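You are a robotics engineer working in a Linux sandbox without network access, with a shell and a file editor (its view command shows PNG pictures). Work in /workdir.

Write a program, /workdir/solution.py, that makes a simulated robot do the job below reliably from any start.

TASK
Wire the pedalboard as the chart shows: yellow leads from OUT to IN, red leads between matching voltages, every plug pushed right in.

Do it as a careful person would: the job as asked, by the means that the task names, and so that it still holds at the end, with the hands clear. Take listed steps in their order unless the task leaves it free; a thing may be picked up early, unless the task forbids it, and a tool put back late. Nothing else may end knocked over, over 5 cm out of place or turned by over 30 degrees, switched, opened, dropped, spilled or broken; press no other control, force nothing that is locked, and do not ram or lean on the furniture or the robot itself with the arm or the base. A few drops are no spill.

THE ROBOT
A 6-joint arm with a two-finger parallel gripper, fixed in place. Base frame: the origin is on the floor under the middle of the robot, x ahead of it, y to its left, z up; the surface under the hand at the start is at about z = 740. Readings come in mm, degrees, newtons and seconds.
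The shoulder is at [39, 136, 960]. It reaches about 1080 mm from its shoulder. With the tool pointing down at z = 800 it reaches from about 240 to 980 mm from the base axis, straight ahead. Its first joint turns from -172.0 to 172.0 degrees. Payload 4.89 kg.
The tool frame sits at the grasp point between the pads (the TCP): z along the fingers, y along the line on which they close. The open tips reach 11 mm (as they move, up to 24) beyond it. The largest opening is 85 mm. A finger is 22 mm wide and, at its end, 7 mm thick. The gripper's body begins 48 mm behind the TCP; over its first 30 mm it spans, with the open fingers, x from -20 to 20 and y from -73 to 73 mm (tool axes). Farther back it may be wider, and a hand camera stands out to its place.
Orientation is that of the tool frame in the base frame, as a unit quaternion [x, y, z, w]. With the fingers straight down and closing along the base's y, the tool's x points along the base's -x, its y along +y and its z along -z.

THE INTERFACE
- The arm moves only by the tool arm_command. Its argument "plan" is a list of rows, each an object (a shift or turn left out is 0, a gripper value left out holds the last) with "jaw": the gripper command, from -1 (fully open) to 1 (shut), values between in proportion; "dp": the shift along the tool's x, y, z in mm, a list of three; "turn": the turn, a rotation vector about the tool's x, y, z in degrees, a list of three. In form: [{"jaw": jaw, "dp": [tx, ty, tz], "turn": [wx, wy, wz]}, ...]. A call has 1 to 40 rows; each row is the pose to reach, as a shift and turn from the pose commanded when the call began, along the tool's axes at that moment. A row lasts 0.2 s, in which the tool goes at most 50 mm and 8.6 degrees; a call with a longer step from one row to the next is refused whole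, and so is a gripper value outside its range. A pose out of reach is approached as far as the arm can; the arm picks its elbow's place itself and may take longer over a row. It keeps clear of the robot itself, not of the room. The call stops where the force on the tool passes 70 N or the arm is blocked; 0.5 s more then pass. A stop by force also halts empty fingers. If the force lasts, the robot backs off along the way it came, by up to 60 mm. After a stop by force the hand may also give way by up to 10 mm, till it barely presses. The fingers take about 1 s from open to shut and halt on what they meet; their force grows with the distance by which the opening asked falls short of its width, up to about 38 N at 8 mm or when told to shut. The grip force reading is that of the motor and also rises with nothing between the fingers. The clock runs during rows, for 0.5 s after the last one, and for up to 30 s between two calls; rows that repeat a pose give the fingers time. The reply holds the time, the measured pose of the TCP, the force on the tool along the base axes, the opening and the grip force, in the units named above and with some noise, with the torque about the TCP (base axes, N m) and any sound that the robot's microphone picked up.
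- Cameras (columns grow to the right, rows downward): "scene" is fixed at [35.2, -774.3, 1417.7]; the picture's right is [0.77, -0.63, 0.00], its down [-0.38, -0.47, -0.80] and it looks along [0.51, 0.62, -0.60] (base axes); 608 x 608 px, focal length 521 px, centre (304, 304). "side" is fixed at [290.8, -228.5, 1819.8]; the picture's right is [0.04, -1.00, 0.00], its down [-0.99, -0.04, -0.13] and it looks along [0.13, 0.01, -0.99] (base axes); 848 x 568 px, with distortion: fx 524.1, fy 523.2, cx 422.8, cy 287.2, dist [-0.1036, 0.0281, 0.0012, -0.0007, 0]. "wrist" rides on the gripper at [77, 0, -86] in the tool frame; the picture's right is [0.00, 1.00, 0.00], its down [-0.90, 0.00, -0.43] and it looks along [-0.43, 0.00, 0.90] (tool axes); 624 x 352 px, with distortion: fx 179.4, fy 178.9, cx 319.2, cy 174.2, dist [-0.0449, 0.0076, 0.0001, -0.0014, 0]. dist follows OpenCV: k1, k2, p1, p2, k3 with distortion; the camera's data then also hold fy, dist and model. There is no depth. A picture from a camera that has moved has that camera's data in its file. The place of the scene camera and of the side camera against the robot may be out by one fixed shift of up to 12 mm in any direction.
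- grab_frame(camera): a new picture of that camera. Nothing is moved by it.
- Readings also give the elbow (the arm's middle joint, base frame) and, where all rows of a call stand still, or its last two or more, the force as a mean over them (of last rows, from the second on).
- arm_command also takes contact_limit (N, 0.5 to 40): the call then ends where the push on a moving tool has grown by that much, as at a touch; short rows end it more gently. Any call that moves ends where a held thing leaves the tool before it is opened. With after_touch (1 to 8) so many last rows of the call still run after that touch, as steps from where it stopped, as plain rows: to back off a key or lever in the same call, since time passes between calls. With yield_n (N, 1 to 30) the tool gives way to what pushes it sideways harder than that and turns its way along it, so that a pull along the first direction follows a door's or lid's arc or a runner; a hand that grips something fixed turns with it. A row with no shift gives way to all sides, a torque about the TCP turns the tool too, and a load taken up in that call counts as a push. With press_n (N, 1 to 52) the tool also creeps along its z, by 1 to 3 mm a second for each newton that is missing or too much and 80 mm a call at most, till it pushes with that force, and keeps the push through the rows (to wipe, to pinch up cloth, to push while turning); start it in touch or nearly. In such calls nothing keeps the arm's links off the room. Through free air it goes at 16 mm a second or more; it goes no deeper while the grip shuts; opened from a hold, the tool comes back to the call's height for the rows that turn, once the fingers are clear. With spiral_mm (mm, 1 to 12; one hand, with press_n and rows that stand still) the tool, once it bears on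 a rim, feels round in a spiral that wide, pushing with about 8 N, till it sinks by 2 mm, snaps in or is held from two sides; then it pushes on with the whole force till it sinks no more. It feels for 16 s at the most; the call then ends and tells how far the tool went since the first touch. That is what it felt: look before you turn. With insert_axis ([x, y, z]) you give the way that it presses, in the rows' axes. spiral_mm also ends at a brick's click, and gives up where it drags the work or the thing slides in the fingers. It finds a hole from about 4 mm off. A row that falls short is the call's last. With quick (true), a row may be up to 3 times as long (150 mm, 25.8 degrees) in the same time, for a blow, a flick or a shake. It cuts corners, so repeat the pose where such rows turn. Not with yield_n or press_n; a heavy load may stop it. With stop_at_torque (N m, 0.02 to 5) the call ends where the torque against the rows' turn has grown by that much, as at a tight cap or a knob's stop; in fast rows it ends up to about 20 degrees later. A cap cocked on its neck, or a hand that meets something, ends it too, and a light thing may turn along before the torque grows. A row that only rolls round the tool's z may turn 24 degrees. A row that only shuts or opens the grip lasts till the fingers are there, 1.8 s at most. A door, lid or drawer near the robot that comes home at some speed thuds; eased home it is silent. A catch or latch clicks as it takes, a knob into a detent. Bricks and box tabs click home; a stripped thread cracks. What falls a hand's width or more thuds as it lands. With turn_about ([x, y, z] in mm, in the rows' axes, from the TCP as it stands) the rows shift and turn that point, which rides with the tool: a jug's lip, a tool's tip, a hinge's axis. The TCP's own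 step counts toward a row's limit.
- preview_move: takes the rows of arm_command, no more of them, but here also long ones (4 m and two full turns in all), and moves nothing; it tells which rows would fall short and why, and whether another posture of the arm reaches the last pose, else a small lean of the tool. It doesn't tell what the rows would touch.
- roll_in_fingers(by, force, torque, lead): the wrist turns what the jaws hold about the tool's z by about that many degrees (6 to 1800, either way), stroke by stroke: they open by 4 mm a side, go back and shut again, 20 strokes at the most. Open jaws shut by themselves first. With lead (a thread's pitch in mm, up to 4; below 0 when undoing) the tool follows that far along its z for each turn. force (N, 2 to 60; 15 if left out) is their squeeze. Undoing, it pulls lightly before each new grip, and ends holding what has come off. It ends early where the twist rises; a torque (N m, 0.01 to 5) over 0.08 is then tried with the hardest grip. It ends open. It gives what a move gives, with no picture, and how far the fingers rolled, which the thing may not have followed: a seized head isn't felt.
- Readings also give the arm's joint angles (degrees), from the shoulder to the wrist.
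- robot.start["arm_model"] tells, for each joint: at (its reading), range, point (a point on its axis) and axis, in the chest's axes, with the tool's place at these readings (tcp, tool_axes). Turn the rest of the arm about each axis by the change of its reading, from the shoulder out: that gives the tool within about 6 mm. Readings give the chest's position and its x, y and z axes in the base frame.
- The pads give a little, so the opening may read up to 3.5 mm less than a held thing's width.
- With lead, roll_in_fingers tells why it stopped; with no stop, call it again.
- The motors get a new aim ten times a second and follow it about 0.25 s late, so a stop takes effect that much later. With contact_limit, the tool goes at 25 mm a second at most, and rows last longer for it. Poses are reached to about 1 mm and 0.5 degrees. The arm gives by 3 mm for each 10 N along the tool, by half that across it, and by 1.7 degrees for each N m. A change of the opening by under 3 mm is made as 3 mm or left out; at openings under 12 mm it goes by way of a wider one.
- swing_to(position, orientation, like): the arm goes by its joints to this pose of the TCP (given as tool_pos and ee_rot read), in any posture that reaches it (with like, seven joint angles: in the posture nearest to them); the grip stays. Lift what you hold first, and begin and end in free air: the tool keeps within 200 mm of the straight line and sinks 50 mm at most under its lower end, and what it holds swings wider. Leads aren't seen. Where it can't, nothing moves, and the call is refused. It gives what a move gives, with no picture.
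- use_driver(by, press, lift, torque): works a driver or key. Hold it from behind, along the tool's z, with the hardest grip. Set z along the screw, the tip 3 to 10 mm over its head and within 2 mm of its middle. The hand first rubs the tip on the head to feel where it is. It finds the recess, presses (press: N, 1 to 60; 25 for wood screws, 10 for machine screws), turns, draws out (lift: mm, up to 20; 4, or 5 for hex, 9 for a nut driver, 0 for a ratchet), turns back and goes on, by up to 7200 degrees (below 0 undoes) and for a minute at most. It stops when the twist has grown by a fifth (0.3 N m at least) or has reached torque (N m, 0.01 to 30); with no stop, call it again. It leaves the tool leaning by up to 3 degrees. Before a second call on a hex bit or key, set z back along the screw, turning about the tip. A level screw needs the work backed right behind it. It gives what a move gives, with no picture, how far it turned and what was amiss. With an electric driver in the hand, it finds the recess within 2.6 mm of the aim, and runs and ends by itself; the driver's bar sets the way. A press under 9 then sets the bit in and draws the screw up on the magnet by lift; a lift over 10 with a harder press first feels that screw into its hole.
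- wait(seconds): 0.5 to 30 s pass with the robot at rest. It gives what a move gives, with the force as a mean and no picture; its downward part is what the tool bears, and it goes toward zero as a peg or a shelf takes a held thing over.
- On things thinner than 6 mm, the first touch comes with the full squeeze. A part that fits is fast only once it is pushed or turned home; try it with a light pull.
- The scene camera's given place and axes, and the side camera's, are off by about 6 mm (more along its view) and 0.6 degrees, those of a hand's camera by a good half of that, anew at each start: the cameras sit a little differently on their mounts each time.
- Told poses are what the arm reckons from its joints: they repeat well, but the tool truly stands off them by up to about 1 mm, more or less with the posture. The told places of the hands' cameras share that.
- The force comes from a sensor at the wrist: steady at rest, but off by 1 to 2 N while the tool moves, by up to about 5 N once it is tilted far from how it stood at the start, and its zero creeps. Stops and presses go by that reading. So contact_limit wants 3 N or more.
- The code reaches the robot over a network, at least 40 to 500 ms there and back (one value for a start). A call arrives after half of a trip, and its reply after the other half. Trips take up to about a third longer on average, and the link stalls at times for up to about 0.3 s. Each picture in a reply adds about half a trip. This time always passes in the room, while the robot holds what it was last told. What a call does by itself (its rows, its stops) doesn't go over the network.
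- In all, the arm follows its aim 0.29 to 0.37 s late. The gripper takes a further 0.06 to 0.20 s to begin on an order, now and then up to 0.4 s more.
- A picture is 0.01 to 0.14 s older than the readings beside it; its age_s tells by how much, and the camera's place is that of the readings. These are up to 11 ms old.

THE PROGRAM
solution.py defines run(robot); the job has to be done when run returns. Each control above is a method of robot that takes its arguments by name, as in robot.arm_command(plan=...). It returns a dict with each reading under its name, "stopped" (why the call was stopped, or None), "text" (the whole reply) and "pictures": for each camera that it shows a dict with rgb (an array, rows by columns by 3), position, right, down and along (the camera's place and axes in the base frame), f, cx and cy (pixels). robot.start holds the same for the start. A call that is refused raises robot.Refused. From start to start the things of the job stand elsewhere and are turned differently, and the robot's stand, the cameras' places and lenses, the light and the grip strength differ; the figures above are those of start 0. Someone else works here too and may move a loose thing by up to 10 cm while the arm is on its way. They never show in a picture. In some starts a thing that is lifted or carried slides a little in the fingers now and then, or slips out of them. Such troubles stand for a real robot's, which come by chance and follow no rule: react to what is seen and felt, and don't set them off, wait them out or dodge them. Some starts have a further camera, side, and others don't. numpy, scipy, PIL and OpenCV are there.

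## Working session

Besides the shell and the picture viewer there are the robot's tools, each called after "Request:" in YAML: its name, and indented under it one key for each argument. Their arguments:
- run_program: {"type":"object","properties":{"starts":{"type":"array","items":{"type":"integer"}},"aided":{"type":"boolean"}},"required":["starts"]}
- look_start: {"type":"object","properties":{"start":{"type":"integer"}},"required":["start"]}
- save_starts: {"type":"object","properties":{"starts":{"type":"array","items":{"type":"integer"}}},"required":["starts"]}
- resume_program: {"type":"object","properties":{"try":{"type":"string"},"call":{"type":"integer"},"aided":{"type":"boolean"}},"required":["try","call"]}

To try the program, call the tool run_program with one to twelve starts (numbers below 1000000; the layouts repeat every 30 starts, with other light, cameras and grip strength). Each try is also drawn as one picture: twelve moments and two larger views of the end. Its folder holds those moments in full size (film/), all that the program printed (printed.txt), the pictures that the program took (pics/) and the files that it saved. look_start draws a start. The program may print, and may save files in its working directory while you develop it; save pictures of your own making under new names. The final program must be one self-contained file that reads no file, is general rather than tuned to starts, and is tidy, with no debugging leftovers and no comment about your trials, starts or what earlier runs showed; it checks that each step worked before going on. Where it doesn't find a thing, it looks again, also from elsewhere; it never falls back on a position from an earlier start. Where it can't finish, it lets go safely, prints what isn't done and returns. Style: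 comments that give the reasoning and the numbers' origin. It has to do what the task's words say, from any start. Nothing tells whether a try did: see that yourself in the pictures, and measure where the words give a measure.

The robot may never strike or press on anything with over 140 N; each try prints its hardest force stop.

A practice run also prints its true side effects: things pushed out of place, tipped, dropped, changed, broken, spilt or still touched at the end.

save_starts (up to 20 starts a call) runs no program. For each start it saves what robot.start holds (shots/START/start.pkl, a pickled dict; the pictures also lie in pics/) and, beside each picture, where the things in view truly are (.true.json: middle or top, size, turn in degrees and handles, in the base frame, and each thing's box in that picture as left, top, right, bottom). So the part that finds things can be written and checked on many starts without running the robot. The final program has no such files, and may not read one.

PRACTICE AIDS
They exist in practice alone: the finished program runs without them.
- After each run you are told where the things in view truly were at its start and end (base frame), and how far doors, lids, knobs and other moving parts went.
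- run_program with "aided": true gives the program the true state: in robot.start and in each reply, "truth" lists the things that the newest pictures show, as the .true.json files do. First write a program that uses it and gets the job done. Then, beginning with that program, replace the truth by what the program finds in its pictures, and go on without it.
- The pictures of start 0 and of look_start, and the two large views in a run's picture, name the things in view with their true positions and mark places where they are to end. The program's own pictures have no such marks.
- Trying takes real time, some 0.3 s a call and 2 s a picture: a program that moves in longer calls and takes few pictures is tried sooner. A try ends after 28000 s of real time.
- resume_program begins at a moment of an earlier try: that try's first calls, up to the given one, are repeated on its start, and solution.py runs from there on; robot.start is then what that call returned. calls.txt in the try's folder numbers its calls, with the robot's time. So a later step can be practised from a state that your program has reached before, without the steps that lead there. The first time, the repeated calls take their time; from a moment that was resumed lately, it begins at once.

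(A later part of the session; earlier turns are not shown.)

```bash
cd /workdir && sed -n 258,625p src/50_job.py
```

```text
        found = find_plugs(views, plug.kind, plug.middle + box_points([-reach] * 3, [reach] * 3, 2.0), False, 1)
        fitted = max([fit_free(views, plug), *found], key=lambda p: p.quality)
        if fitted.quality < 0.55 or np.linalg.norm(fitted.middle - plug.middle) > 2 * reach:
            log('LOST', show(self.room, plug), show(self.room, fitted))  # DEV
            raise Setback('the plug is not where it was')
        flat = self.room.table + plug.kind.radius
        log('FIT', len(views), show(self.room, fitted))  # DEV
        if fitted.middle[2] < flat + 1.5 and fitted.axis[2] > -0.06:      # only its cord can tip it, tail up
            level = Plug(plug.kind, np.append(fitted.middle[:2], flat), unit(fitted.axis * (1, 1, 0)))
            fitted = fit_lying(views, level)
        return fitted


# ---------------------------------------------------------------------------------------------
# Handling plugs.
# ---------------------------------------------------------------------------------------------
PECKS = ((0, 0), (-2.5, 0), (2.5, 0), (-5, 0), (0, 2.2), (0, -2.2), (5, 0))     # a hole takes a pin 1.5 mm off
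STIFFNESS = 2.9         # N for each mm that the arm is asked past a contact
GRIP_PUSH = 18.0        # N; from about 21 N on a barrel slides through the pads
MOST_PUSH = 55.0        # N; a push fit takes 45 N at most
LEANS = (0.0, 6.0, -6.0, 12.0, -12.0)       # of a patch plug that stands loose in its jack
PROUD = 3.0             # plugs that have snapped home look up to 2.2 mm higher than flush


class Handler(Lookout):
    """Takes plugs, puts them down and plugs them in."""

    def ease_to(self, pose):
        """The last few mm to a pose close to something hard. At speed a touch would be a blow."""
        if not self.arm.move(pose, step=5.0, settle=1, contact_limit=8.0):
            if np.linalg.norm(self.arm.measured[0] - pose[0]) > 3.0:
                raise Setback('something is in the way')

    def pick(self, plug, views, name, wish=None, skip=()):
        """Takes a plug that these views show, after measuring it from close by.

        Returns where it was, and whether it is held in a way that it can be put into this socket.
        """
        arm, room = self.arm, self.room
        arm.opening, lying = work_opening(plug.kind), plug.middle[2] < room.table + 20
        grasp = plan_grasp(room, plug, name, self.others(plug), views, wish, skip)
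        if grasp and lying and len(views) < 2:
            views = [*views, self.look_across(plug, views[0])]
            plug = self.refit(views, plug, 8.0)
            grasp = plan_grasp(room, plug, name, self.others(plug), views, wish, skip)
        if grasp:
            self.travel(shifted(grasp.pose, grasp.approach), skip=skip)
            views = [*views, arm.look()]
            plug = self.refit(views, plug, 5.0)
            grasp = plan_grasp(room, plug, name, self.others(plug), views, azimuth_of(grasp.pose[1][:, 0]), skip)
        if not grasp:
            if lying and not self.spread(plug, views):
                self.slide_out(plug)
            raise Setback('there was no room to take the plug')
        self.shut_on(plug, grasp, skip)
        self.loose = self.others(plug)
        return plug, grasp.direct

    def spread(self, plug, views):
        """Parts the plugs of a patch lead by opening the fingers between its cords, as one of them
        can't be slid without the other. False if it doesn't lie that way."""
        arm, pose = self.arm, plan_spreading(self.room, plug, self.others(plug), views)
        if pose is None:
            return False
        arm.opening = 0.0
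        self.travel(shifted(pose, APPROACH * UP))
        arm.resync()
        self.move(shifted(pose, 15 * UP), step=20.0)
        self.ease_to(pose)
        arm.look()  # DEV
        arm.grip(SPREAD)
        self.move(pose, settle=25)      # the cord takes some seconds to keep a new shape
        arm.look()  # DEV
        arm.grip(SPREAD / 2)
        self.back_off(APPROACH * UP)
        log('SPREAD', show(self.room, plug))  # DEV
        return True

    def slide_out(self, plug):
        """Makes room for the fingers beside a plug, by sliding it lengthwise under one fingertip.

        A finger that is pushed down between two barrels jams, and a plug that is rolled aside
        is rolled back by its cord.
        """
        arm, room = self.arm, self.room
        way = plan_sliding(room, plug, self.others(plug), not all(apart(plug, end) for end in self.free_ends.values()))
        if way is None:
            return
        arm.opening = SLIDING
        self.travel(shifted(way[0], 50 * UP))
        near = find_plugs([arm.look()], plug.kind, plug.middle + box_points((-12, -12, 0), (12, 12, 0), 2.0), True, 2)
        miss = min([other.middle - plug.middle for other in near], key=np.linalg.norm, default=np.full(3, 99.0))
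        log('SLIDE', show(room, plug), [show(room, p) for p in near], ((way[-1][0] - way[0][0]) @ room.board.rot).round(1))  # DEV
        if np.linalg.norm(miss) > 8:
            raise Setback('the plug is not where it was')
        way = [shifted(pose, miss) for pose in way]
        arm.resync()
        self.move(shifted(way[0], 10 * UP), way[0], step=10.0, settle=1)
        self.move(*[way[0]] * 5, *way, step=4.0, settle=1, press_n=4.0)
        arm.look()  # DEV
        self.move(shifted(way[-1], 40 * UP), step=10.0)

    def shut_on(self, plug, grasp, skip):
        arm, kind = self.arm, plug.kind
        log('GRASP', round(grasp.score, 1), hand_angles(*grasp.pose).round(), np.degrees(np.arccos(plug.axis @ grasp.pose[1][:, 2])).round(), grasp.direct, true_miss(self, plug))  # DEV
        if np.linalg.norm(grasp.pose[0] + grasp.approach - arm.pose[0]) > 10:
            self.travel(shifted(grasp.pose, grasp.approach), skip=skip)
        arm.resync()
        self.move(shifted(grasp.pose, grasp.approach / 3), step=20.0)
        self.ease_to(grasp.pose)
        held, arm.tare = plug.to_tool(arm.measured), arm.force
        arm.grip(0.0)
        if abs(arm.width - 2 * kind.radius) > 1.5:
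            raise Setback(f'the fingers shut to {arm.width:.0f} mm')
        # The pads have centred the plug and turned it into their plane.
        self.held = Plug(kind, held.middle * (1, 0, 1), unit(held.axis * (1, 0, 1)))

    def let_go(self):
        """Opens the fingers a little, and rises clear of what they held."""
        self.held = None
        self.arm.grip(work_opening(YELLOW))
        self.back_off(20 * UP, 30 * UP - 25 * self.arm.pose[1][:, 2])

    def carry_lead(self, goal, settle):
        """Lifts a whole lead by the plug that is held until it hangs free, then takes it to the goal."""
        room, hang = self.room, self.held.kind.hang
        here = self.arm.pose[0]
        beneath = room.board.origin[2] if room.board_distance(np.append(here[:2], 790.0)) < 20 else room.table
        via = [np.append(here[:2], max(here[2], beneath + hang + 45))]
        sides = np.sign(room.board.to_local([here, goal[0]])[:, 0])
        if self.held.kind is RED and sides[0] != sides[1]:
            # To the far side it goes in front of the sockets, where nothing stands high.
            via += [room.board.to_base([230 * side, -60, hang + 50]) for side in sides]
        self.travel(goal, hang=hang, via=via, settle=settle)

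    def put_down(self, name, bonus):
        """Lays the lead that is held where it is easy to take to this socket. The bonus counts for
        taking it by the same plug again."""
        way = plan_put_down(self.room, self.held, name, self.arm.pose[0], self.loose, self.scans)
        if way is None:
            raise Setback('no room to put the lead down')
        self.carry_lead(way[0], 3)
        self.move(way[1], step=15.0)
        self.ease_to(way[2])
        self.loose.append(self.held.to_base(self.arm.measured))
        self.put = self.loose[-1], bonus
        log('PUT', show(self.room, self.loose[-1]))  # DEV
        self.let_go()

    def check_hold(self):
        """Follows a plug that has slid along in the fingers, unless a cord hides it. Returns the view."""
        view, plug = self.arm.look(), self.held.to_base(self.arm.measured)
        offset = axial_offset(view, plug)
        log('HOLD', offset, in_hand(self))  # DEV
        if offset is not None:
            self.held = self.held.moved(offset * self.held.axis)
        else:
            frame = axes(plug.axis, view.position - plug.tail)
            boot = plug.tail + grid((0.65 * plug.kind.radius,), (-1.2, 0, 1.2), range(2, 8)) @ frame.T
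            if clutter([view], boot).max() < 0.5:
                raise Setback('the plug sits askew in the fingers')
        return view

    def lean_at(self, name, wish, spread=75):
        lean = plan_lean(self.room, self.held, name, wish, spread)
        if lean is None:
            raise Setback(f'no room for the hand at {name}')
        return lean.azimuth

    def over(self, name, lean, height):
        """The pose with the held plug's pin this high over a socket."""
        return upright_pose(self.held, self.room.board.socket(name) + (self.held.kind.pin + height) * UP, lean)

    def pin_offset(self, name):
        """From a socket's mouth to the tip of the held plug, by the arm's readings."""
        return self.held.to_base(self.arm.measured).tip - self.room.board.socket(name)

    def standing_in(self, view, name, kind, tilts=(0.0,)):
        """The plug that stands in this socket, right in or not, if the view shows one. One that is
        only started may lean to the side a little: tilts are the angles to try."""
        home, mouth = self.room.plug_in(name, kind), self.room.board.socket(name)
        across = unit(np.cross(UP, view.position - mouth))
        for tilt in np.radians(tilts):
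            axis = np.sin(tilt) * across - np.cos(tilt) * UP
            plug = Plug(kind, mouth - kind.barrel / 2 * axis, axis)
            offset = axial_offset(view, plug, kind.pin + 4)
            if offset is not None:
                plug = plug.moved(offset * axis)
                fitted = fit_plug([view], plug, across[None], across[None])
                log('STANDING', name, round(np.degrees(tilt)), offset, ((fitted.tip - plug.tip) @ across).round(1), round(fitted.quality, 2), true_miss(self, plug))  # DEV
                if offset > -0.88 * kind.pin and np.linalg.norm(fitted.tip - plug.tip) < 3:
                    return home.moved(-offset * UP)
        return None

    def find_hole(self, name, lean):
        """Starts the pin in its socket. On the rim it doesn't sink under a second, harder push.

        Then it tries next to that, first along the hand's lean, where the pads don't centre a plug.
        It is lifted for each try, as dragging it would turn it in the fingers.
        """
        arm = self.arm
        arm.resync()
        for along, aside in PECKS:
            off = along * heading(lean) + aside * heading(lean + 90.0)
            hover, touch, push = (shifted(self.over(name, lean, height), off) for height in (HOVER, -2.5, -6.0))
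            arm.tare, arm.snapped = arm.force, False
            self.move(hover, touch, step=8.0, settle=1)
            before = arm.measured[0][2]
            self.move(push, step=8.0, settle=1)
            log('PROBE', along, aside, round(before - arm.measured[0][2], 1), self.pin_offset(name).round(1), arm.load.round(1))  # DEV
            # What it has just sunk and how deep it is add up to 2.4 mm at most on the rim, to 3.2 in a hole.
            if before - arm.measured[0][2] - self.pin_offset(name)[2] > 2.8:
                return
            self.move(hover, step=8.0, settle=2)
            self.check_hold()
        raise Setback(f'the pin did not find {name}')

    def push_down(self, most, longest):
        """Pushes in steps of at most longest, until the plug snaps home or bears the most force."""
        arm, start = self.arm, self.arm.measured[0][2]
        for _ in range(30):
            missing = (GRIP_PUSH if arm.snapped else most) - arm.load[2]
            if missing < 3 or start - arm.measured[0][2] > YELLOW.pin:
                break
            # A side load jams the pin, so the hand gives way to it: the arm takes 7 N for a mm.
            step = arm.load * (1, 1, 0) / 7 - min(missing / STIFFNESS + 1, longest) * UP
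            self.move(shifted(arm.pose, step), settle=2)
            log('PUSH', round(start - arm.measured[0][2], 1), arm.load.round(1), arm.snapped)  # DEV
        self.move(shifted(arm.pose, max(arm.load[2], 0.0) / STIFFNESS * UP), settle=1)

    def push_in(self, name, exit_way=(), tries=2):
        """Pushes in the held plug, whose pin is started in this socket, lets go and backs off: by the
        shifts of exit_way, or else along the fingers."""
        arm, kind = self.arm, self.held.kind
        self.push_down(GRIP_PUSH, 8.0)
        if not arm.snapped:
            with suppress(Setback):     # with its pin in the socket, it can't be askew
                self.check_hold()
            if self.pin_offset(name)[2] > -2.0:
                self.move(shifted(arm.pose, 4 * HOVER * UP))
                raise Setback(f'the plug does not enter {name}')
        felt = self.room.plug_in(name, kind).moved((self.pin_offset(name)[2] + kind.pin) * UP)
        held, self.held = self.held, None
        self.started.add(name)
        arm.grip(2 * kind.radius + 8)
        arm.resync()
        rot = arm.pose[1]
        right_in, plug = self.confirm(name, felt)
        if plug and not right_in and tries > 1:
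            self.move((plug.middle - rot @ held.middle, rot), step=10.0, turn=5.0, settle=2)
            self.start_anew(name, held)
            self.push_in(name, exit_way, tries - 1)
            return
        if right_in:
            self.started.remove(name)
            self.room.seated[name] = kind
        self.back_off(*(exit_way or [10 * UP - 45 * rot[:, 2]]))
        if not right_in:
            raise Setback(f'the plug is not home in {name}')

    def start_anew(self, name, held):
        """A plug that stays proud under the hardest push may have a cord under it. So it is drawn
        out, high enough for a cord to spring back, and comes in low from the side, sweeping it away."""
        arm, lean = self.arm, hand_angles(*self.arm.pose)[0]
        arm.grip(0.0)
        if not arm.shift(90 * UP, step=15.0, contact_limit=GRIP_PUSH):
            raise Setback(f'the plug is stuck in {name}')
        self.held = held
        self.check(True)
        self.started.remove(name)
        arm.resync()
        self.check_hold()
        aside = (25 if name in OUTLETS else -25) * self.room.board.v
        low = self.over(name, lean, HOVER / 2)
        for pose in (shifted(arm.pose, aside), shifted(low, aside), low):
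            self.move(pose, step=15.0, contact_limit=SNAG)
        self.find_hole(name, lean)

    def plug_in(self, name, lean, exit_way=()):
        """From over a socket: puts the held plug right in and lets go."""
        self.find_hole(name, lean)
        self.push_in(name, exit_way)

    def push_standing(self, name, kind):
        """Pushes in the plug in this socket, if a close look shows it standing proud there."""
        arm, room, skip = self.arm, self.room, (name,)
        arm.opening = work_opening(kind)
        plug = room.plug_in(name, kind).moved(0.75 * kind.pin * UP)
        grasp = plan_grasp(room, plug, name, [], [], room.board.facing + 180.0, skip)
        if not grasp:
            raise Setback(f'no room to take the plug in {name}')
        self.travel(shifted(grasp.pose, grasp.approach), skip=skip)
        standing = self.standing_in(arm.look(), name, kind, LEANS)
        if not standing or (name in room.seated and standing.face[2] < room.board.origin[2] + PROUD):
            self.started.discard(name)
            return
        room.seated.pop(name, None)
        self.started.add(name)
        self.shut_on(standing, grasp._replace(pose=shifted(grasp.pose, standing.middle - plug.middle)), skip)
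        arm.snapped = False
        self.push_in(name)

    def confirm(self, name, felt):
        """With the open fingers round a plug that was pushed in: presses it until it is seen to be
        right in. Where a cord hides it, the place at which the fingers last felt it has to do.

        Returns whether it is right in, and the plug as it stands, if that is known.
        """
        arm, home, rot = self.arm, self.room.plug_in(name, felt.kind), self.arm.pose[1]
        # With the pads beside the boot, the camera sees all of the barrel.
        beside_boot = (home.tail - 2 * UP - rot @ (PAD, 0, TIP), rot)
        pressed = False
        for attempt in range(4):
            self.move(beside_boot, step=20.0, turn=5.0, settle=1)
            plug = self.standing_in(arm.look(), name, home.kind) or felt
            # Without a snap it has to have borne the hardest push, and to look flush.
            most = PROUD if arm.snapped else PROUD / 2 if pressed else -np.inf
            right_in = plug and (plug.middle - home.middle)[2] < most
            if right_in or not plug or attempt == 3:
                return right_in, plug
            felt = self.press_home(plug)
            pressed = felt is not None

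    def press_home(self, plug):
        """Shut on the boot, the fingers bear on the barrel's shoulder, and can push with any force.

        They lean just enough for the cord to pass the palm, with their lower corners on the axis,
        or farther on if the cord has tilted the plug out of their reach.
        Returns the plug as they leave it; None if they found no boot.
        """
        arm, opening, felt = self.arm, self.arm.opening, None
        lean, shoulder = hand_angles(*arm.pose)[0], plug.tail - plug.kind.boot * UP
        rot, corner = hand_rotation(lean, -20.0), (PAD - 1, 0, TIP)
        for farther in (0.0, 2.5, 5.0):
            self.move((shoulder + 3 * UP + farther * heading(lean) - rot @ corner, rot), step=10.0, turn=5.0, settle=2)
            arm.tare, arm.snapped = arm.force, False
            arm.grip(0.0)
            width = arm.width
            log('PRESS', width, farther)  # DEV
            if 4.5 < width < 10:        # on the boot, not on the cord or the barrel
                self.push_down(MOST_PUSH, 4.0)
                felt = plug.moved((arm.measured[0] + rot @ corner - shoulder)[2] * UP)
                log('FELT', round(felt.face[2] - self.room.board.origin[2], 1))  # DEV
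            arm.grip(opening)
            if width > 4.5:
                break
        return felt


# ---------------------------------------------------------------------------------------------
# The job.
# ---------------------------------------------------------------------------------------------
ROUNDS, TRIES = 2, 6
PATIENCE = 3600.0       # s; the job takes a third of this
LOOSE = PROUD + 1.5     # from farther off, a plug's height is measured less well


class Job(Handler):
    def take_lead(self, kind, name, count):
        """Takes a plug of a free lead, after laying the lead nearer if it is out of easy reach."""
        for _ in range(3):
            plug, direct = self.pick(*self.find_lead(kind, name, count), name)
            partners = [other for other in self.loose if paired(plug, other)]
            if len(partners) == 1:
                self.loose.remove(partners[0])
            if direct:
                self.put = None
                return
```

```bash
cd /workdir && cat src/35_plan.py
```

```text
# ---------------------------------------------------------------------------------------------
# Planning: routes, viewpoints, grasps, and where to lay things.
# ---------------------------------------------------------------------------------------------
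GRASP_ANGLES = (36.0, 42.0, 48.0)       # steeper suits the table, flatter suits the sockets
FETCH_ANGLES = (55.0, 72.0, 90.0)       # from either end, for a plug that is only to be moved
HOVER = 4.0                             # a pin's height over its socket before it goes in
SLIDING = 26.0                          # the opening at which one finger alone bears on a plug
SPREAD = 32.0                           # the opening that parts a patch lead's plugs by a finger or two
APPROACH = 45.0                         # the last, straight part of the way to a plug

Grasp = namedtuple('Grasp', 'score pose approach direct')
Lean = namedtuple('Lean', 'score azimuth')
Load = namedtuple('Load', 'plug anchor hang', defaults=(None, 0.0))


def work_opening(kind):
    """6 mm to spare on each side of a barrel."""
    return 2 * kind.radius + 12.0


def route_slack(room, positions, rots, opening, load, skip):
    """How much room there is at each pose of a route: a row for each part of the arm and its load.

    The table counts as higher by the leads on it, and cords count less than hard things.
    """
    free = room.clearance(positions, rots, opening, skip=skip)
    slack = [free.pads + 2, free.rest - 2, np.maximum(free.table - 12, np.minimum(free.table, 2)),
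             np.maximum(free.cords, 0.3 * free.cords) + 6, free.wrist + 6]
    if load:
        tip, tail = positions + rots @ load.plug.tip, positions + rots @ load.plug.tail
        slack += [room.distance(tip, skip=skip), tip[:, 2] - room.table, room.cord_distance(tip, skip) + 6]
        if load.anchor is not None:
            slack.append(load.plug.kind.cord - 10 - np.linalg.norm(tail - load.anchor, axis=1))
        if load.hang:
            below = positions[:, None] - np.linspace(0.5, 1.0, 4)[:, None] * load.hang * UP
            gaps = np.minimum(room.distance(below), room.cord_distance(below))
            slack.append(np.maximum(np.minimum(gaps, below[..., 2] - room.table).min(1) - 8, 0))
    return np.array(slack)


def route_cost(room, corners, opening, load=None, skip=()):
    """Infinite if the route through these poses is tighter on the way than at its ends."""
    positions, rots = interpolate([corners[0], *corners], 15.0, 4.0)
    slack = route_slack(room, positions, rots, opening, load, skip)
    at_ends = slack[:, [0, -1]].min(1, keepdims=True)
    if (slack[:, 3:] < np.clip(np.minimum(at_ends, max(at_ends.min(), -4.0)), -30.0, 2.0) - 2.0).any():
        return np.inf
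    slack = slack.min(0)
    # The arm cuts corners at speed, so 20 mm of room is worth a detour. Loops of cord catch on
    # fingers that go across, far less on those that go up or down.
    across = np.linalg.norm(np.diff((positions + TIP * rots[..., 2])[:, :2], axis=0), axis=1)
    return (len(slack) + 2 * len(corners) + 0.03 * np.sum(np.maximum(20 - slack, 0) ** 2)
            + 0.04 * (across + 1) @ room.tangle(positions, rots)[1:])


def cheapest(room, routes, opening, load=None, skip=()):
    """The best of some routes, without its first pose; None if none of them is free."""
    costs = [route_cost(room, corners, opening, load, skip) for corners in routes]
    return routes[np.argmin(costs)][1:] if np.isfinite(min(costs)) else None


def turning_along(points, first, last, rest=None, share=0.0):
    """Poses along a chain of points, the hand's angles going from first to last. If rest is given
    (azimuths at both ends, pitch), they pass through that, which takes this share of the way."""
    lengths = np.cumsum([0.0, *np.linalg.norm(np.diff(points, axis=0), axis=1) + 1e-3])
    knots, angles = [0.0, 1.0], [first, last]
    if rest:
        knots, angles = [0.0, share, 1 - share, 1.0], [first, (rest[0], rest[2], 0), (rest[1], rest[2], 0), last]
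    stops = np.union1d(lengths / lengths[-1], knots)
    positions = np.stack([np.interp(stops, lengths / lengths[-1], column) for column in np.transpose(points)], 1)
    return list(zip(positions, hand_rotation(*(np.interp(stops, knots, column) for column in np.transpose(angles)))))


def plan_route(room, start, goal, opening, load=None, skip=(), via=()):
    """The corners of the cheapest of some up-across-down routes, or None if none of them is free.

    Near the robot the arm reaches best with the fingers straight down, and far from it with the
    hand leaning toward it, so some routes pass through these postures.
    """
    first, last = hand_angles(*start), hand_angles(*goal)
    heights = [(z, z) for z in room.board.origin[2] + np.array([-99, 50, 110, 170, 230, 300])]
    heights += [(start[0][2] + a, goal[0][2] + b) for a, b in ((40, 40), (100, 0), (0, 100), (40, 150))]
    heights = {(max(low, start[0][2]), max(high, goal[0][2])) for low, high in heights}
    turns = [(None, 0.0), *itertools.product([(first[0], last[0], 0.0), (180.0, 180.0, -35.0)], (0.01, 0.35))]
    routes = []
    for (low, high), turn in itertools.product(sorted(heights), turns):
        corners = turning_along([(*start[0][:2], low), *via, (*goal[0][:2], high)], first, last, *turn)
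        routes.append([start, *corners[int(low == start[0][2]):len(corners) - int(high == goal[0][2])], goal])
    return (cheapest(room, routes, opening, load, skip)
            or cheapest(room, detours(start, goal, via), opening, load, skip))


def detours(start, goal, via):
    """Routes for far out, where the stretched arm can't turn the hand: it turns nearer the robot."""
    routes = []
    for nearer, higher, lift in grid((120, 240), (80, 160, 240), (5, 50, 110)):
        ends = [position + higher * UP - nearer * unit((position - SHOULDER) * (1, 1, 0))
                for position in (start[0], *via, goal[0])]
        if via:
            ends[0][2] = ends[1][2] = via[0][2]
        routes.append([start, shifted(start, lift * UP), *turning_along(ends, hand_angles(*start), hand_angles(*goal)),
                       shifted(goal, lift * UP), goal])
    return routes


def plan_carry(room, start, goal, load, sweep):
    """The route for a power lead's second plug: up over the first, round, and down from behind.

    A slack cord beside a leaning hand catches on the fingers' knuckles. So the hand stays upright,
    with the cord hanging below it, until the cord's other end is at its back.

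    An earlier lead may stand in a loop that reaches 45 mm past a pedal's jack, and the fingers would
    press it under the plug. With sweep they come down in front of it, and push it back.
    """
    first, last = hand_angles(*start), hand_angles(*goal)
    u, v, _ = room.board.to_local([load.anchor, goal[0]]).T
    for front, height, pitch in grid((60, 45, 30, 0) if sweep else (0,), (255, 220, 185), (10, 0, -12)):
        apex = room.board.to_base([u[0], v[0], height])
        behind = room.board.to_base([u.mean(), v.max() + 20, 175.0])
        low = shifted(goal, front * (0.1 * UP - room.board.v))
        corners = [start, (apex, hand_rotation(first[0], pitch)), (apex, hand_rotation(last[0], pitch)),
                   (behind, hand_rotation(last[0], min(pitch, last[1] / 2))), shifted(low, 100 * UP),
                   *[low] * bool(front), goal]
        if np.isfinite(route_cost(room, corners, 12.0, load)):
            return corners[1:]
    return None


def plan_view(room, target, distance, opening, now, wish):
    """The free pose with a clear sight of the target that scores most, by wish(sights) less the
    hand's turn to get there; None if there is none."""
    angles = grid(np.arange(0, 360, 15), np.arange(-45, 46, 15))
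    poses = viewpoint(target, distance, *angles.T)
    sights = unit(target - poses[0] - poses[1] @ CAMERA)
    slack = route_slack(room, *poses, opening, None, ()).min(0)
    line = target - sights[:, None] * np.linspace(18, distance, 16)[:, None]
    turns = np.abs(hand_angles(*poses) - hand_angles(*now)).sum(1)
    score = (wish(sights) - turns / 600 - 0.03 * np.maximum(25 - slack, 0) - 0.04 * room.tangle(*poses)
             - 0.15 * np.maximum(8 - room.distance(line).min(1), 0) - 0.02 * np.maximum(Posture(*poses).span - 740, 0))
    best = np.argmax(np.where(slack > 8, score, -np.inf))
    return (poses[0][best], poses[1][best]) if slack[best] > 8 else None


def plan_lean(room, held, name, wish, spread):
    """A score, and the azimuth near wish to which the hand can lean while it plugs in here;
    None if there is no room for it."""
    leans = wish + np.arange(-spread, spread + 1, 7.5)
    faces = room.board.socket(name) + np.array([0.0, 20.0, 45.0])[:, None, None] * UP
    positions, rots = upright_pose(held, faces, leans)
    free = room.clearance(positions, np.broadcast_to(rots, (3, *rots.shape)), 2 * held.kind.radius + 8, skip=(name,))
    slack = np.min([free.pads + 4, free.rest, np.maximum(free.cords, 0.3 * free.cords) + 8, free.wrist + 3], (0, 1))
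    stretch = np.maximum(heading(leans)[:, 0], 0)       # leaning away from the robot
    score = np.where(slack > 3, np.minimum(slack, 10) - 0.03 * np.abs(leans - wish) - 6 * stretch, -np.inf)
    return Lean(score.max(), leans[np.argmax(score)]) if slack.max() > 3 else None


def plan_grasp(room, plug, name, loose, views, wish=None, skip=()):
    """The best direct grasp (one to put the plug into this socket with), else the best of any kind;
    None if there is none. At an outlet a steep grasp would bring the camera down on the pack;
    at the pedals it can be as steep as lets the fingers pass over the knobs.

    Where a loose plug lies close, the hand may go off the middle, to get a finger in between.
    """
    reversed_plug = Plug(plug.kind, plug.middle, -plug.axis)
    crowded = any(np.linalg.norm(other.middle - plug.middle) < 70 for other in loose)
    depths = (10.0, plug.kind.radius - 0.7, plug.kind.radius - 2.0)
    steep = () if name in OUTLETS else (55.0,) if plug.kind is YELLOW else (54.0, 58.0)
    for direct, ends, angles in ((True, [plug], GRASP_ANGLES + steep), (False, [plug, reversed_plug], FETCH_ANGLES)):
        for offsets in [(0.0,), (-4.5, -2.5, 2.5, 4.5)][:1 + crowded]:
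            grasps = [Grasp(*best_side(room, *choice, loose, offsets, views, wish, skip), direct)
                      for choice in itertools.product(ends, angles, depths)]
            best = max(grasps, key=lambda grasp: grasp.score)
            if np.isfinite(best.score):
                return best
    return None


def best_side(room, plug, angle, depth, loose, offsets, views, wish, skip):
    """Score, pose and approach of the best way round a plug to take it, with the hand off its
    middle by one of the offsets, and near the azimuth wish."""
    kind = plug.kind
    up, aside = axes(plug.axis, UP + 1e-3 * room.board.v).T[:2]
    turns = [0.0] if plug.middle[2] < room.table + 20 else np.radians(np.arange(0.0, 360.0, 15.0))
    turns, off = grid(turns, offsets).T
    sides = np.cos(turns)[:, None] * up + np.sin(turns)[:, None] * aside
    positions, rots = grasp_pose(plug, sides, angle, depth)
    positions = positions + off[:, None] * rots[..., 1]
    approaches = APPROACH * unit(sides + UP)
    way = positions + np.array([0.0, 0.3, 0.65, 1.0])[:, None, None] * approaches
    free = room.clearance(way, np.broadcast_to(rots, (4, *rots.shape)), work_opening(kind), loose, skip)
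    free = Clearance(*np.min(free, 1))
    score = (1.5 * np.minimum(free.pads, 4) + 0.8 * np.minimum(free.rest, 12) + 0.3 * np.minimum(free.cords, 0)
             + 0.2 * np.minimum(free.wrist - 15, 0) + 1.2 * min(depth, kind.radius) + 0.3 * depth - 0.15 * angle)
    if wish is not None:
        score -= 0.06 * np.abs(wrap(azimuth_of(rots[..., 0]) - wish))
    # Cords that lie where the pads come down would be pinched along.
    landing = grid((-PAD, -PAD / 2), (-1, 1), (TIP - 6, TIP)) * (1, work_opening(kind) / 2, 1)
    landing = positions[:, None] + landing @ np.swapaxes(rots, 1, 2)
    score -= 8 * (clutter(views, landing) * (landing[..., 2] < room.table + 12)).max(1) + 1.5 * np.abs(off)
    # If it must, the wrist may brush a patch lead's arch, which springs back from a third of its height.
    fits = (free.pads > -1.0) & (free.rest > 2) & (free.table > 0) & (free.wrist > -28) & (rots[:, 2, 2] < -0.25)
    score = np.where(fits, score, -np.inf)
    index = np.argmax(score)
    return score[index], (positions[index], rots[index]), approaches[index]


def plan_sliding(room, plug, loose, tied=False):
    """For a plug that lies too close to something for a finger: poses that slide it out under one
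    fingertip, lengthwise and on an arc; None if there is no room for that. One that is tied to a
    socket by its cord can only go tail first."""
    aside, plans = unit(np.cross(UP, plug.axis)), []
    for side, way, facing in grid((1, -1), (-1,) if tied else (1, -1), (0, 180)):
        centre = plug.middle + 80 * side * aside
        turns = Rotation.from_rotvec(side * way * np.linspace(0, 40, 5)[:, None] * UP, degrees=True).as_matrix()
        # The plug lags a little behind the finger. The idle finger is on the inside of the arc.
        start = (plug.middle - 4 * way * plug.axis + (SLIDING / 2 + 3.5) * side * aside
                 + (plug.kind.radius + 2 + tip_reach(SLIDING)) * UP)
        poses = centre + turns @ (start - centre), turns @ hand_rotation(azimuth_of(plug.axis) + facing, 0.0)
        free = Clearance(*np.min(room.clearance(*poses, SLIDING), 1))
        ends = np.array([plug.tip, plug.middle, plug.tail]) - centre
        gap = room.distance(centre + ends @ turns[-1].T, loose).min() - plug.kind.radius
        if min(gap, free.pads, free.rest - 8, free.wrist) > 0 and np.ptp(Posture(*poses).roll) < 90:
            # Pulled by its head, it leaves its neighbour's cord behind too.
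            plans.append((min(gap, 25) + 8 * way - abs(Posture(*poses).roll[0]) / 100, len(plans), list(zip(*poses))))
    return max(plans)[2] if plans else None


def plan_spreading(room, plug, loose, views):
    """For a patch plug that lies against its partner: a pose with the shut fingers on the bare
    table between their two cords; None if there is none."""
    poses = []
    for other in loose:
        if plug.kind is other.kind is YELLOW and np.linalg.norm(other.middle - plug.middle) < 35:
            frame = axes(UP, plug.axis + other.axis)
            between = np.append((plug.tail + other.tail)[:2] / 2, room.table + 1.0)
            footprint = box_points((-PAD - 1, -9, 2), (PAD + 1, 9, 2), 1.5) @ frame.T
            for back, aside, facing in grid(range(20, 56, 5), range(-9, 10, 3), (0, 180)):
                place = between + frame @ (-back, aside, 0)
                pose = place + TIP * UP, hand_rotation(azimuth_of(frame[:, 0]) + facing, 0.0)
                free = room.clearance(*pose, SPREAD, loose)
                if min(free.pads, free.rest - 8, free.wrist) > 0 and clutter(views, place + footprint).max() < 0.5:
                    poses.append((back + abs(aside) + abs(Posture(*pose).roll) / 100, len(poses), pose))
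    return min(poses)[2] if poses else None


def ease_of_taking(room, plug, name, loose, spread):
    """How well a plug that is to be laid like this can be taken, should its cord turn it by spread."""
    grasps = [plan_grasp(room, Plug(plug.kind, plug.middle - 10 * plug.axis, heading(azimuth_of(plug.axis) + turn)),
                         name, loose, []) for turn in (-spread, 0, spread)]
    return np.mean([grasp.score if grasp and grasp.direct else -10.0 for grasp in grasps])


def plan_put_down(room, held, name, now, loose, views):
    """Poses that lay a whole lead on a bare part of the table, its cord trailing; None if there is none."""
    kind, places = held.kind, []
    trail = kind.cord / 2 + 30
    area = box_points((-trail, -60, -kind.radius), (60, 60, -kind.radius), 6)
    for u, v, turn in grid((-440, -380, -320, -260, 260, 320, 380, 440), np.arange(-180, 181, 45), range(0, 360, 30)):
        plug = Plug(kind, room.board.to_base([u, v, kind.radius - BOARD_HEIGHT]), heading(room.board.facing + turn))
        spot = plug.middle + area @ axes(UP, plug.axis).T
        if room.distance(spot[::7]).min() > 5:
            places.append((150 * bare(views, spot).mean() - np.linalg.norm(plug.middle - now) / 40, plug))
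    ways = []
    for score, plug in sorted(places, key=lambda place: -place[0]):
        down = lying_pose(held, plug.middle + 1.5 * UP, azimuth_of(plug.axis))
        way = [shifted(down, kind.hang * UP - 0.6 * trail * plug.axis), shifted(down, 25 * UP - 15 * plug.axis), down]
        if route_slack(room, *interpolate([way[0], *way], 15.0), work_opening(kind), None, ()).min() > 0:
            ways.append((score + 2 * ease_of_taking(room, plug, name, loose, 35), way))
        if len(ways) == 30:
            break
    return max(ways, key=lambda way: way[0])[1] if ways else None


def laying_places(room, first, second, loose, bearings):
    """Where a power lead's free end can lie while the other is in the first socket, each with a
    score for how well it can be taken to the second; the best first.

    Its cord turns it till it points away from the socket, and lets it lie 240 mm from there,
    give or take 40 mm. So it is kept away from the loose plugs and the cords behind them.
    """
    socket, places = room.board.socket(first), []
    for away in heading(bearings):
        plug = Plug(RED, np.append((socket + 240 * away)[:2], room.table + RED.radius), away)
        spot = plug.middle + box_points((-40, -20, 0), (70, 20, 0), 4) @ axes(UP, away).T
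        cord = socket + np.linspace(15, 150, 20)[:, None] * away + 35 * UP
        # Nearer the robot than the pedals, the table may end.
        if (room.board.to_local(spot)[:, 1].min() > -110 and room.distance(spot).min() > 5
                and min(room.distance(cord, skip=(first,)).min(), room.cord_distance(cord, (first,)).min()) > 6):
            crowding = sum(ramp(segment_distance(spot, other.tip, other.tail - 110 * other.axis), 45, 5).mean()
                           for other in loose)
            places.append((ease_of_taking(room, plug, second, [], 10) - 14 * crowding, plug))
    return sorted(places, key=lambda place: -place[0])


def plan_laying(room, first, second, loose, held):
    """For a power lead on its way to the first socket: how its free end will lie, the hand's
    lean at the socket, and the way there; None if there is none.

    The free end is dragged behind the plug that is held. The cord has to leave the hand at its
    back, so the hand must be able to lean the other way.
    """
    plans = []
    for score, laid in laying_places(room, first, second, loose, np.arange(0.0, 360.0, 7.5)):
        lean = plan_lean(room, held, first, azimuth_of(-laid.axis), 60)
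        over = room.board.socket(first) + (RED.pin + HOVER) * UP
        way = lean and plan_drag(room, held, laid, upright_pose(held, over, lean.azimuth))
        if way:
            plans.append((score + 0.5 * lean.score, laid, lean.azimuth, way))
    return max(plans, key=lambda plan: plan[0])[1:] if plans else None


def plan_turning(room, first, second, loose, held, start):
    """For a free end that is held the wrong way: the poses that lay it down again, nearby if
    that can be, so that it can be taken the right way; None if there are none."""
    anchor = room.plug_in(first, RED).tail
    bearing = azimuth_of(start[0] - anchor)
    for spread in (30.0, 180.0):
        for score, laid in laying_places(room, first, second, loose, bearing + np.arange(-spread, spread, 7.5)):
            down = lying_pose(held, laid.middle + 1.5 * UP, azimuth_of(laid.axis))
            free = room.clearance(*down, work_opening(RED), loose)
            if score > -5 and min(free.pads, free.rest, free.wrist + 20) > 2:
                corners = plan_route(room, start, shifted(down, 25 * UP), 12.0, Load(held, anchor), (first,))
                if corners:
                    return [*corners, shifted(down, 10 * UP), down]
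    return None


def plan_drag(room, held, laid, hover):
    """Poses that lower a hanging plug to the table beyond laid, tip it over and drag it there."""
    touch = laid.tip + 25 * laid.axis
    tipped, end = touch + (RED.hang - 40) * UP - 15 * laid.axis, hover[0] + 12 * UP
    points = [touch + (RED.hang + 20) * UP, tipped, 0.3 * tipped + 0.7 * end, end]
    last, ways = hand_angles(*hover), []
    for share, pitch in itertools.product((0.0, 0.5, 1.0), (last[1], 0.0)):
        first = (last[0] + share * (180.0 - last[0]), pitch, 0.0)
        way = [*turning_along(points[:3], first, last), (points[3], hover[1]), hover]
        slack = route_slack(room, *interpolate([way[0], *way], 15.0, 4.0), 12.0, Load(held), ()).min(0)
        if slack.min() > 1:
            ways.append((share + np.mean(np.maximum(20 - slack, 0)), len(ways), way))
    return min(ways)[2] if ways else None
```

```bash
cd /workdir && cat src/00_head.py src/30_model.py
```

```text
"""Wire the pedalboard: three yellow patch leads and four red power leads.

Lengths are in mm and angles in degrees. Board coordinates have their origin in the middle of the
pedals' row of sockets, u to the right along that row, v to the back and the third axis up.
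"""
import itertools
from collections import namedtuple
from contextlib import suppress
from dataclasses import dataclass, replace

import cv2
import numpy as np
from scipy.optimize import least_squares
from scipy.spatial.transform import Rotation

UP = np.array([0.0, 0.0, 1.0])

# ---------------------------------------------------------------------------------------------
# The things. Sizes are measured in calibrated pictures of the hand camera.
# ---------------------------------------------------------------------------------------------
TABLE_Z = 740.0
BOARD_HEIGHT = 65.5             # table to the tops of the pedals and of the battery pack
PLATE_HEIGHT = 14.0             # the black plate under them
PEDALS = {'ECHO': -158.4, 'TREMOLO': -52.8, 'DRIVE': 52.8, 'FUZZ': 158.4}     # u of each middle
OUTLETS = {'18V': -90.0, '15V': -30.0, '12V': 30.0, '9V': 90.0}
OUTLET_V = 77.0
SOCKETS = {f'{pedal} {name}': (u + du, 0.0) for pedal, u in PEDALS.items()
           for name, du in (('OUT', -30.0), ('DC', 0.0), ('IN', 30.0))}
SOCKETS.update({name: (u, OUTLET_V) for name, u in OUTLETS.items()})

# What the chart shows, in the order of work. The patch leads come first, as the limp power leads
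# could cover their jacks. The outlets are filled from the left, as the hand leans over those to
# the right. Of each power lead, the socket from which its free end lies handiest comes first.
PATCHES = [('ECHO IN', 'TREMOLO OUT'), ('TREMOLO IN', 'DRIVE OUT'), ('DRIVE IN', 'FUZZ OUT')]
FEEDS = [('18V', 'DRIVE DC'), ('15V', 'TREMOLO DC'), ('ECHO DC', '12V'), ('9V', 'FUZZ DC')]

CHART_HALF_WIDTH, CHART_LENGTH, CHART_LEAN = 210.0, 297.0, 30.0      # an A3 card, leaning back

RGB = {'blue': (40, 85, 180), 'orange': (225, 120, 35), 'green': (60, 145, 55),
       'red': (190, 35, 35), 'grey': (175, 178, 182), 'black': (45, 45, 48),
       'wood': (190, 165, 120), 'white': (200, 198, 192)}
PEDAL_COLOURS = ('blue', 'orange', 'green', 'red')


@dataclass(frozen=True)
class Kind:
    """A kind of lead. Each plug is a metal pin, a coloured barrel and a black boot, in a line."""
    colour: str
    radius: float
    barrel: float
    pin: float
    boot: float
    cord: float
    hang: float     # how far below the TCP the other plug ends when one is held up


YELLOW = Kind('yellow', 7.0, 30.0, 30.0, 10.0, 185.0, 125.0)
RED = Kind('red', 6.0, 26.0, 10.0, 10.0, 290.0, 275.0)


def unit(v):
    v = np.asarray(v, float)
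    return v / np.maximum(np.linalg.norm(v, axis=-1, keepdims=True), 1e-9)


def heading(azimuth):
    """The level direction at this angle from the base's x."""
    a = np.radians(azimuth)
    return np.stack([np.cos(a), np.sin(a), np.zeros_like(a)], -1)


def azimuth_of(v):
    return np.degrees(np.arctan2(v[..., 1], v[..., 0]))


def wrap(angle):
    return (angle + 180.0) % 360.0 - 180.0


def axes(z, x):
    """The right-handed frame with this z, and its x as near as can be to the one given."""
    z = unit(z)
    x = unit(x - np.sum(x * z, -1, keepdims=True) * z)
    return np.stack([x, np.cross(z, x), z], -1)


def grid(*ranges):
    return np.array(list(itertools.product(*ranges)), float)


class Frame:
    """An upright frame (the board's or the chart's); facing is the azimuth of its v."""

    def __init__(self, origin, facing):
        self.origin, self.facing = np.array(origin, float), float(facing)
        self.u, self.v = heading(facing - 90.0), heading(facing)
        self.rot = np.stack([self.u, self.v, UP], 1)

    def to_base(self, points):
        return np.asarray(points, float) @ self.rot.T + self.origin

    def to_local(self, points):
        return (np.asarray(points, float) - self.origin) @ self.rot

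    def socket(self, name):
        return self.to_base([*SOCKETS[name], 0.0])


# ---------------------------------------------------------------------------------------------
# The arm and the room as shapes, to plan with. Poses are (position, rotation matrix), also stacked.
# ---------------------------------------------------------------------------------------------
# Link lengths, from the joint axes in robot.start['arm_model'].
SHOULDER = np.array([60.0, 0.0, 960.0])
UPPER_ARM, FOREARM, FOREARM_SIDE, WRIST_SIDE, WRIST_LINK, HAND = 425.0, 392.0, 7.0, 134.0, 100.0, 242.0

TIP = 24.0                      # the nearly shut fingers reach this far past the TCP
PAD = 11.0                      # half of a finger's width
OPEN = 85.0
CAMERA = np.array([77.0, 0.0, -86.0])
TOOL_DOWN = np.diag([1.0, -1.0, -1.0])


def hand_rotation(azimuth, pitch, tilt=0.0):
    """The camera on the side azimuth; the fingers swung from straight down toward it by pitch."""
    angles = np.stack(np.broadcast_arrays(azimuth, tilt, -np.asarray(pitch, float)), -1)
    return Rotation.from_euler('ZXY', angles, degrees=True).as_matrix() @ TOOL_DOWN


class Posture:
    """The arm's elbow-up posture for tool poses, and whether it can take them with room to spare."""

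    def __init__(self, position, rot):
        z = rot[..., 2]
        self.wrist = position - HAND * z
        reach = self.wrist - SHOULDER
        radius = np.maximum(np.hypot(reach[..., 0], reach[..., 1]), WRIST_SIDE + 1)
        self.pan = azimuth_of(reach) - np.degrees(np.arcsin(WRIST_SIDE / radius))
        out, side = heading(self.pan), heading(self.pan + 90.0)
        link = unit(np.cross(z, side))
        self.roll = np.degrees(np.arctan2(np.sum(np.cross(-link, rot[..., 0]) * z, -1),
                                          np.sum(-link * rot[..., 0], -1)))
        self.knuckle = self.wrist - WRIST_LINK * link
        self.forearm_end = self.knuckle - (WRIST_SIDE - FOREARM_SIDE) * side
        ahead, above = np.sum((self.knuckle - SHOULDER) * out, -1), self.knuckle[..., 2] - SHOULDER[2]
        self.span = span = np.hypot(ahead, above)
        cosine = (UPPER_ARM ** 2 + span ** 2 - FOREARM ** 2) / (2 * UPPER_ARM * span)
        rise = np.arctan2(above, ahead) + np.arccos(np.clip(cosine, -1, 1))
        self.elbow = (SHOULDER + FOREARM_SIDE * side
                      + UPPER_ARM * (np.cos(rise)[..., None] * out + np.sin(rise)[..., None] * UP))
        # Folded tighter than 185 mm the wrist meets the shoulder; 817 mm is the stretched arm.
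        self.possible = ((span > 185) & (span < 800) & (ahead > 120) & (np.abs(self.roll) < 171)
                         & (np.abs(np.sum(z * side, -1)) < 0.94))

    def balls(self):
        """Centres and radii of balls round the wrist's housings and the forearm."""
        forearm = self.elbow - self.forearm_end
        centres = [self.knuckle, (self.knuckle + self.forearm_end) / 2, (self.knuckle + self.wrist) / 2]
        centres += [self.forearm_end + share * forearm for share in (0.0, 0.2, 0.45)]
        return np.stack(centres, -2), np.array([62.0, 48.0, 48.0, 62.0, 45.0, 45.0])


def tip_reach(opening):
    """The fingers move on an arc: wide open they reach 11 mm past the TCP."""
    return TIP - 13.0 * (max(opening - 10.0, 0.0) / 75.0) ** 2


def hand_balls(opening):
    """Balls (x, y, z, radius) that make up the hand in the tool frame; the first 24 are the pads."""
    tip, gap = tip_reach(opening), opening / 2
    balls = [(x, s * (gap + 3.5), tip - back, 3.5)
             for s in (-1, 1) for x in (-7.5, 0, 7.5) for back in (3.5, 11, 19, 27)]
    for s in (-1, 1):
        for x in (-1, 1):
            balls += [(5 * x, s * (gap + 8), tip - 38, 8), (6 * x, s * (gap + 14), tip - 52, 13),
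                      (7 * x, s * (0.3 * opening + 32), -45, 13),
                      (5 * x, s * (0.12 * opening + 47), -66, 15)]
        balls += [(0, 22 * s, -66, 20), (-47, 7 * s, -103, 19), (-47, 7 * s, -122, 19)]   # palm, box
    balls += [(0, 0, z, 40) for z in (-105, -130, -160, -195)] + [(0, 0, -242, 50), (0, 0, -265, 48)]
    balls += [(82, 0, -97, 21), (64, 0, -117, 12), (48, 0, -134, 12)]                 # camera, stalk
    return np.array(balls, float)


def segment_distance(points, start, end):
    along = end - start
    share = np.clip((points - start) @ along / (along @ along + 1e-9), 0, 1)
    return np.linalg.norm(points - start - share[..., None] * along, axis=-1)


def box_distance(points, middle, half):
    out = np.abs(points - middle) - half
    return np.linalg.norm(np.maximum(out, 0), axis=-1) + np.minimum(out.max(-1), 0)


Clearance = namedtuple('Clearance', 'pads rest table cords wrist')


class Room:
    """What the arm has to keep clear of."""

    def __init__(self, board, chart):
        self.board, self.chart = board, chart
        self.seated = {}        # socket name: the kind of plug that is home in it

    @property
    def table(self):
        return self.board.origin[2] - BOARD_HEIGHT

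    def plug_in(self, name, kind):
        """A plug as it stands when it is home in this socket."""
        return Plug(kind, self.board.socket(name) + kind.barrel / 2 * UP, -UP)

    def board_distance(self, points):
        local = self.board.to_local(points)
        distance = box_distance(local, (0, -3, PLATE_HEIGHT - BOARD_HEIGHT - 10), (214, 107, 10))
        distance = np.minimum(distance, box_distance(local, (0, 68, -30), (130, 25, 30)))
        # The pedals are alike and symmetric, so fold them all onto one half of one.
        local[..., 0] = np.abs(np.abs(np.abs(local[..., 0]) - 105.6) - 52.8)
        distance = np.minimum(distance, box_distance(local, (0, -42.5, -30), (44, 58, 30)))
        distance = np.minimum(distance, box_distance(local, (16, -49, 5), (3, 3, 5)) - 5.5)    # knob
        return np.minimum(distance, box_distance(local, (0, -90, 7), (1, 1, 7)) - 7.5)   # footswitch

    def chart_distance(self, points):
        """To the wedge that the chart fills, and to the wall, which is no nearer than its foot."""
        u, v, z = np.moveaxis(self.chart.to_local(points), -1, 0)
        lean = np.radians(CHART_LEAN)
        out = np.stack([np.abs(u) - CHART_HALF_WIDTH, z * np.sin(lean) - v * np.cos(lean),
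                        z - CHART_LENGTH * np.cos(lean)], -1)
        wedge = np.linalg.norm(np.maximum(out, 0), axis=-1) + np.minimum(out.max(-1), 0)
        foot = self.chart.to_base([[s * CHART_HALF_WIDTH, 185.0, 0] for s in (-1, 1)])
        return np.minimum(wedge - 8.0, foot[:, 0].max() - points[..., 0])     # 8: its pose's error

    def distance(self, points, loose=(), skip=()):
        """To the nearest hard thing above the table: with these loose plugs, without those sockets'."""
        distance = np.minimum(self.board_distance(points), self.chart_distance(points))
        for name, kind in self.seated.items():
            if name not in skip:
                foot = self.board.socket(name)
                distance = np.minimum(distance, segment_distance(
                    points, foot, foot + (kind.barrel + 3) * UP) - kind.radius)
        for plug in loose:
            distance = np.minimum(distance, segment_distance(points, plug.tip, plug.tail) - plug.kind.radius)
        return distance

    def cord_distance(self, points, skip=()):
        """To the cords of the plugs that are in. They give way, but shouldn't be caught."""
        distance = np.full(points.shape[:-1], 999.0)
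        local = self.board.to_local(points)
        for pair in PATCHES:        # the stiff yellow ones stand as arches
            count = sum(name in self.seated for name in pair)
            if count and not set(pair) & set(skip):
                middle = (SOCKETS[pair[0]][0] + SOCKETS[pair[1]][0]) / 2
                half = (26, 6, 45) if count == 2 else (34, 14, 55)
                distance = np.minimum(distance, box_distance(local, (middle, 0, 80), half))
        for name, kind in self.seated.items():      # the red ones bend over just above the boot
            if kind is RED and name not in skip:
                distance = np.minimum(distance, box_distance(local, (*SOCKETS[name], 46), (3, 3, 6)) - 5)
        return distance

    def tangle(self, positions, rots):
        """How deep the fingertips or the camera are in the space where finished power leads may
        stand in loops: up to 90 mm round the line that runs 70 mm over their two sockets."""
        points = np.stack([positions + TIP * rots[..., 2], positions + rots @ CAMERA])
        depth = np.zeros(positions.shape[:-1])
        for pair in FEEDS:
            if all(name in self.seated for name in pair):
                ends = [self.board.socket(name) + 70 * UP for name in pair]
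                depth = np.maximum(depth, 90 - segment_distance(points, *ends).min(0))
        return depth

    def clearance(self, position, rot, opening, loose=(), skip=()):
        """How far the pads and the rest of the arm keep off hard things, how far the pads are over
        the table, and the hand and the wrist from the cords; all -99 where the arm can't take the pose.

        The balls round the wrist's housings reach 15 mm lower than these do.
        """
        balls = hand_balls(opening)
        posture = Posture(position, rot)
        arm_centres, arm_radii = posture.balls()
        hand = position[..., None, :] + balls[:, :3] @ np.swapaxes(rot, -1, -2)
        centres, radii = np.concatenate([hand, arm_centres], -2), np.concatenate([balls[:, 3], arm_radii])
        gaps = self.distance(centres, loose, skip) - radii
        heights = centres[..., 2] - self.table - radii
        found = [gaps[..., :24], np.minimum(gaps, heights)[..., 24:], heights[..., :24],
                 self.cord_distance(hand, skip) - balls[:, 3], self.cord_distance(arm_centres) - arm_radii + 15]
        return Clearance(*(np.where(posture.possible, part.min(-1), -99.0) for part in found))


def hand_angles(position, rot):
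    """hand_rotation's angles, the azimuth in the turn that the last joint's stops allow."""
    azimuth, tilt, pitch = Rotation.from_matrix(rot @ TOOL_DOWN).as_euler('ZXY', degrees=True).T
    posture = Posture(position, rot)
    natural = posture.pan + 180.0 - posture.roll
    return np.stack([natural + wrap(azimuth - natural), -pitch, tilt], -1)


def interpolate(poses, step=45.0, turn=8.0):
    """Poses along straight legs through those given (the first left out), each a row's worth."""
    positions, rots = [], []
    for (p0, r0), (p1, r1) in zip(poses, poses[1:]):
        a0, a1 = hand_angles(p0, r0), hand_angles(p1, r1)
        count = int(np.ceil(max(np.linalg.norm(p1 - p0) / step, np.linalg.norm(a1 - a0) / turn, 0.1)))
        while True:
            shares = np.arange(count + 1)[:, None] / count
            leg = hand_rotation(*(a0 + shares * (a1 - a0)).T)
            turns = Rotation.from_matrix(np.swapaxes(leg[:-1], 1, 2) @ leg[1:]).magnitude()
            if np.degrees(turns.max()) <= turn + 0.2:
                break
            count += 1
        positions.append((p0 + shares * (p1 - p0))[1:])
        rots.append(leg[1:])
    return np.concatenate(positions), np.concatenate(rots)


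def viewpoint(target, distance, azimuth, pitch, tilt=0.0):
    """The pose from which the hand camera sees the target a little clear of the fingertips."""
    rot = hand_rotation(azimuth, pitch, tilt)
    sight = np.array([-np.sin(np.radians(12.0)), 0.0, np.cos(np.radians(12.0))])
    return target - rot @ (CAMERA + distance * sight), rot


def grasp_pose(plug, side, angle, depth):
    """The hand on a plug: its z at angle to the plug's axis, leaning out to side, camera outmost.

    One corner of each pad passes the axis by depth (on the table that can be the radius at most).
    The other corner is the lowest part of the hand once the plug is upright, so it stays a few
    mm behind the barrel's face.
    """
    sine, cosine = np.sin(np.radians(angle)), np.cos(np.radians(angle))
    z, x = cosine * plug.axis - sine * side, sine * plug.axis + cosine * side
    spare = min(plug.kind.barrel - 23.0, 5.0)
    corner = plug.face - min(2 * PAD * sine + spare, plug.kind.barrel - 5.0) * plug.axis - depth * side
    return corner - TIP * z + PAD * x, axes(z, x)


def upright_pose(held, face, azimuth):
    """The pose that holds a plug pin down with its face at a point, the hand leaning to azimuth."""
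    rot = hand_rotation(azimuth, -np.degrees(np.arctan2(held.axis[0], held.axis[2])))
    return face - rot @ held.face, rot


def lying_pose(held, middle, azimuth):
    """The pose that lays a plug flat with its middle at a point, its pin toward azimuth."""
    angle = np.degrees(np.arctan2(held.axis[0], held.axis[2]))
    rot = hand_rotation(azimuth + 180.0 * (angle < 0), np.copysign(90.0, angle) - angle)
    return middle - rot @ held.middle, rot


def shifted(pose, by):
    return pose[0] + by, pose[1]
```

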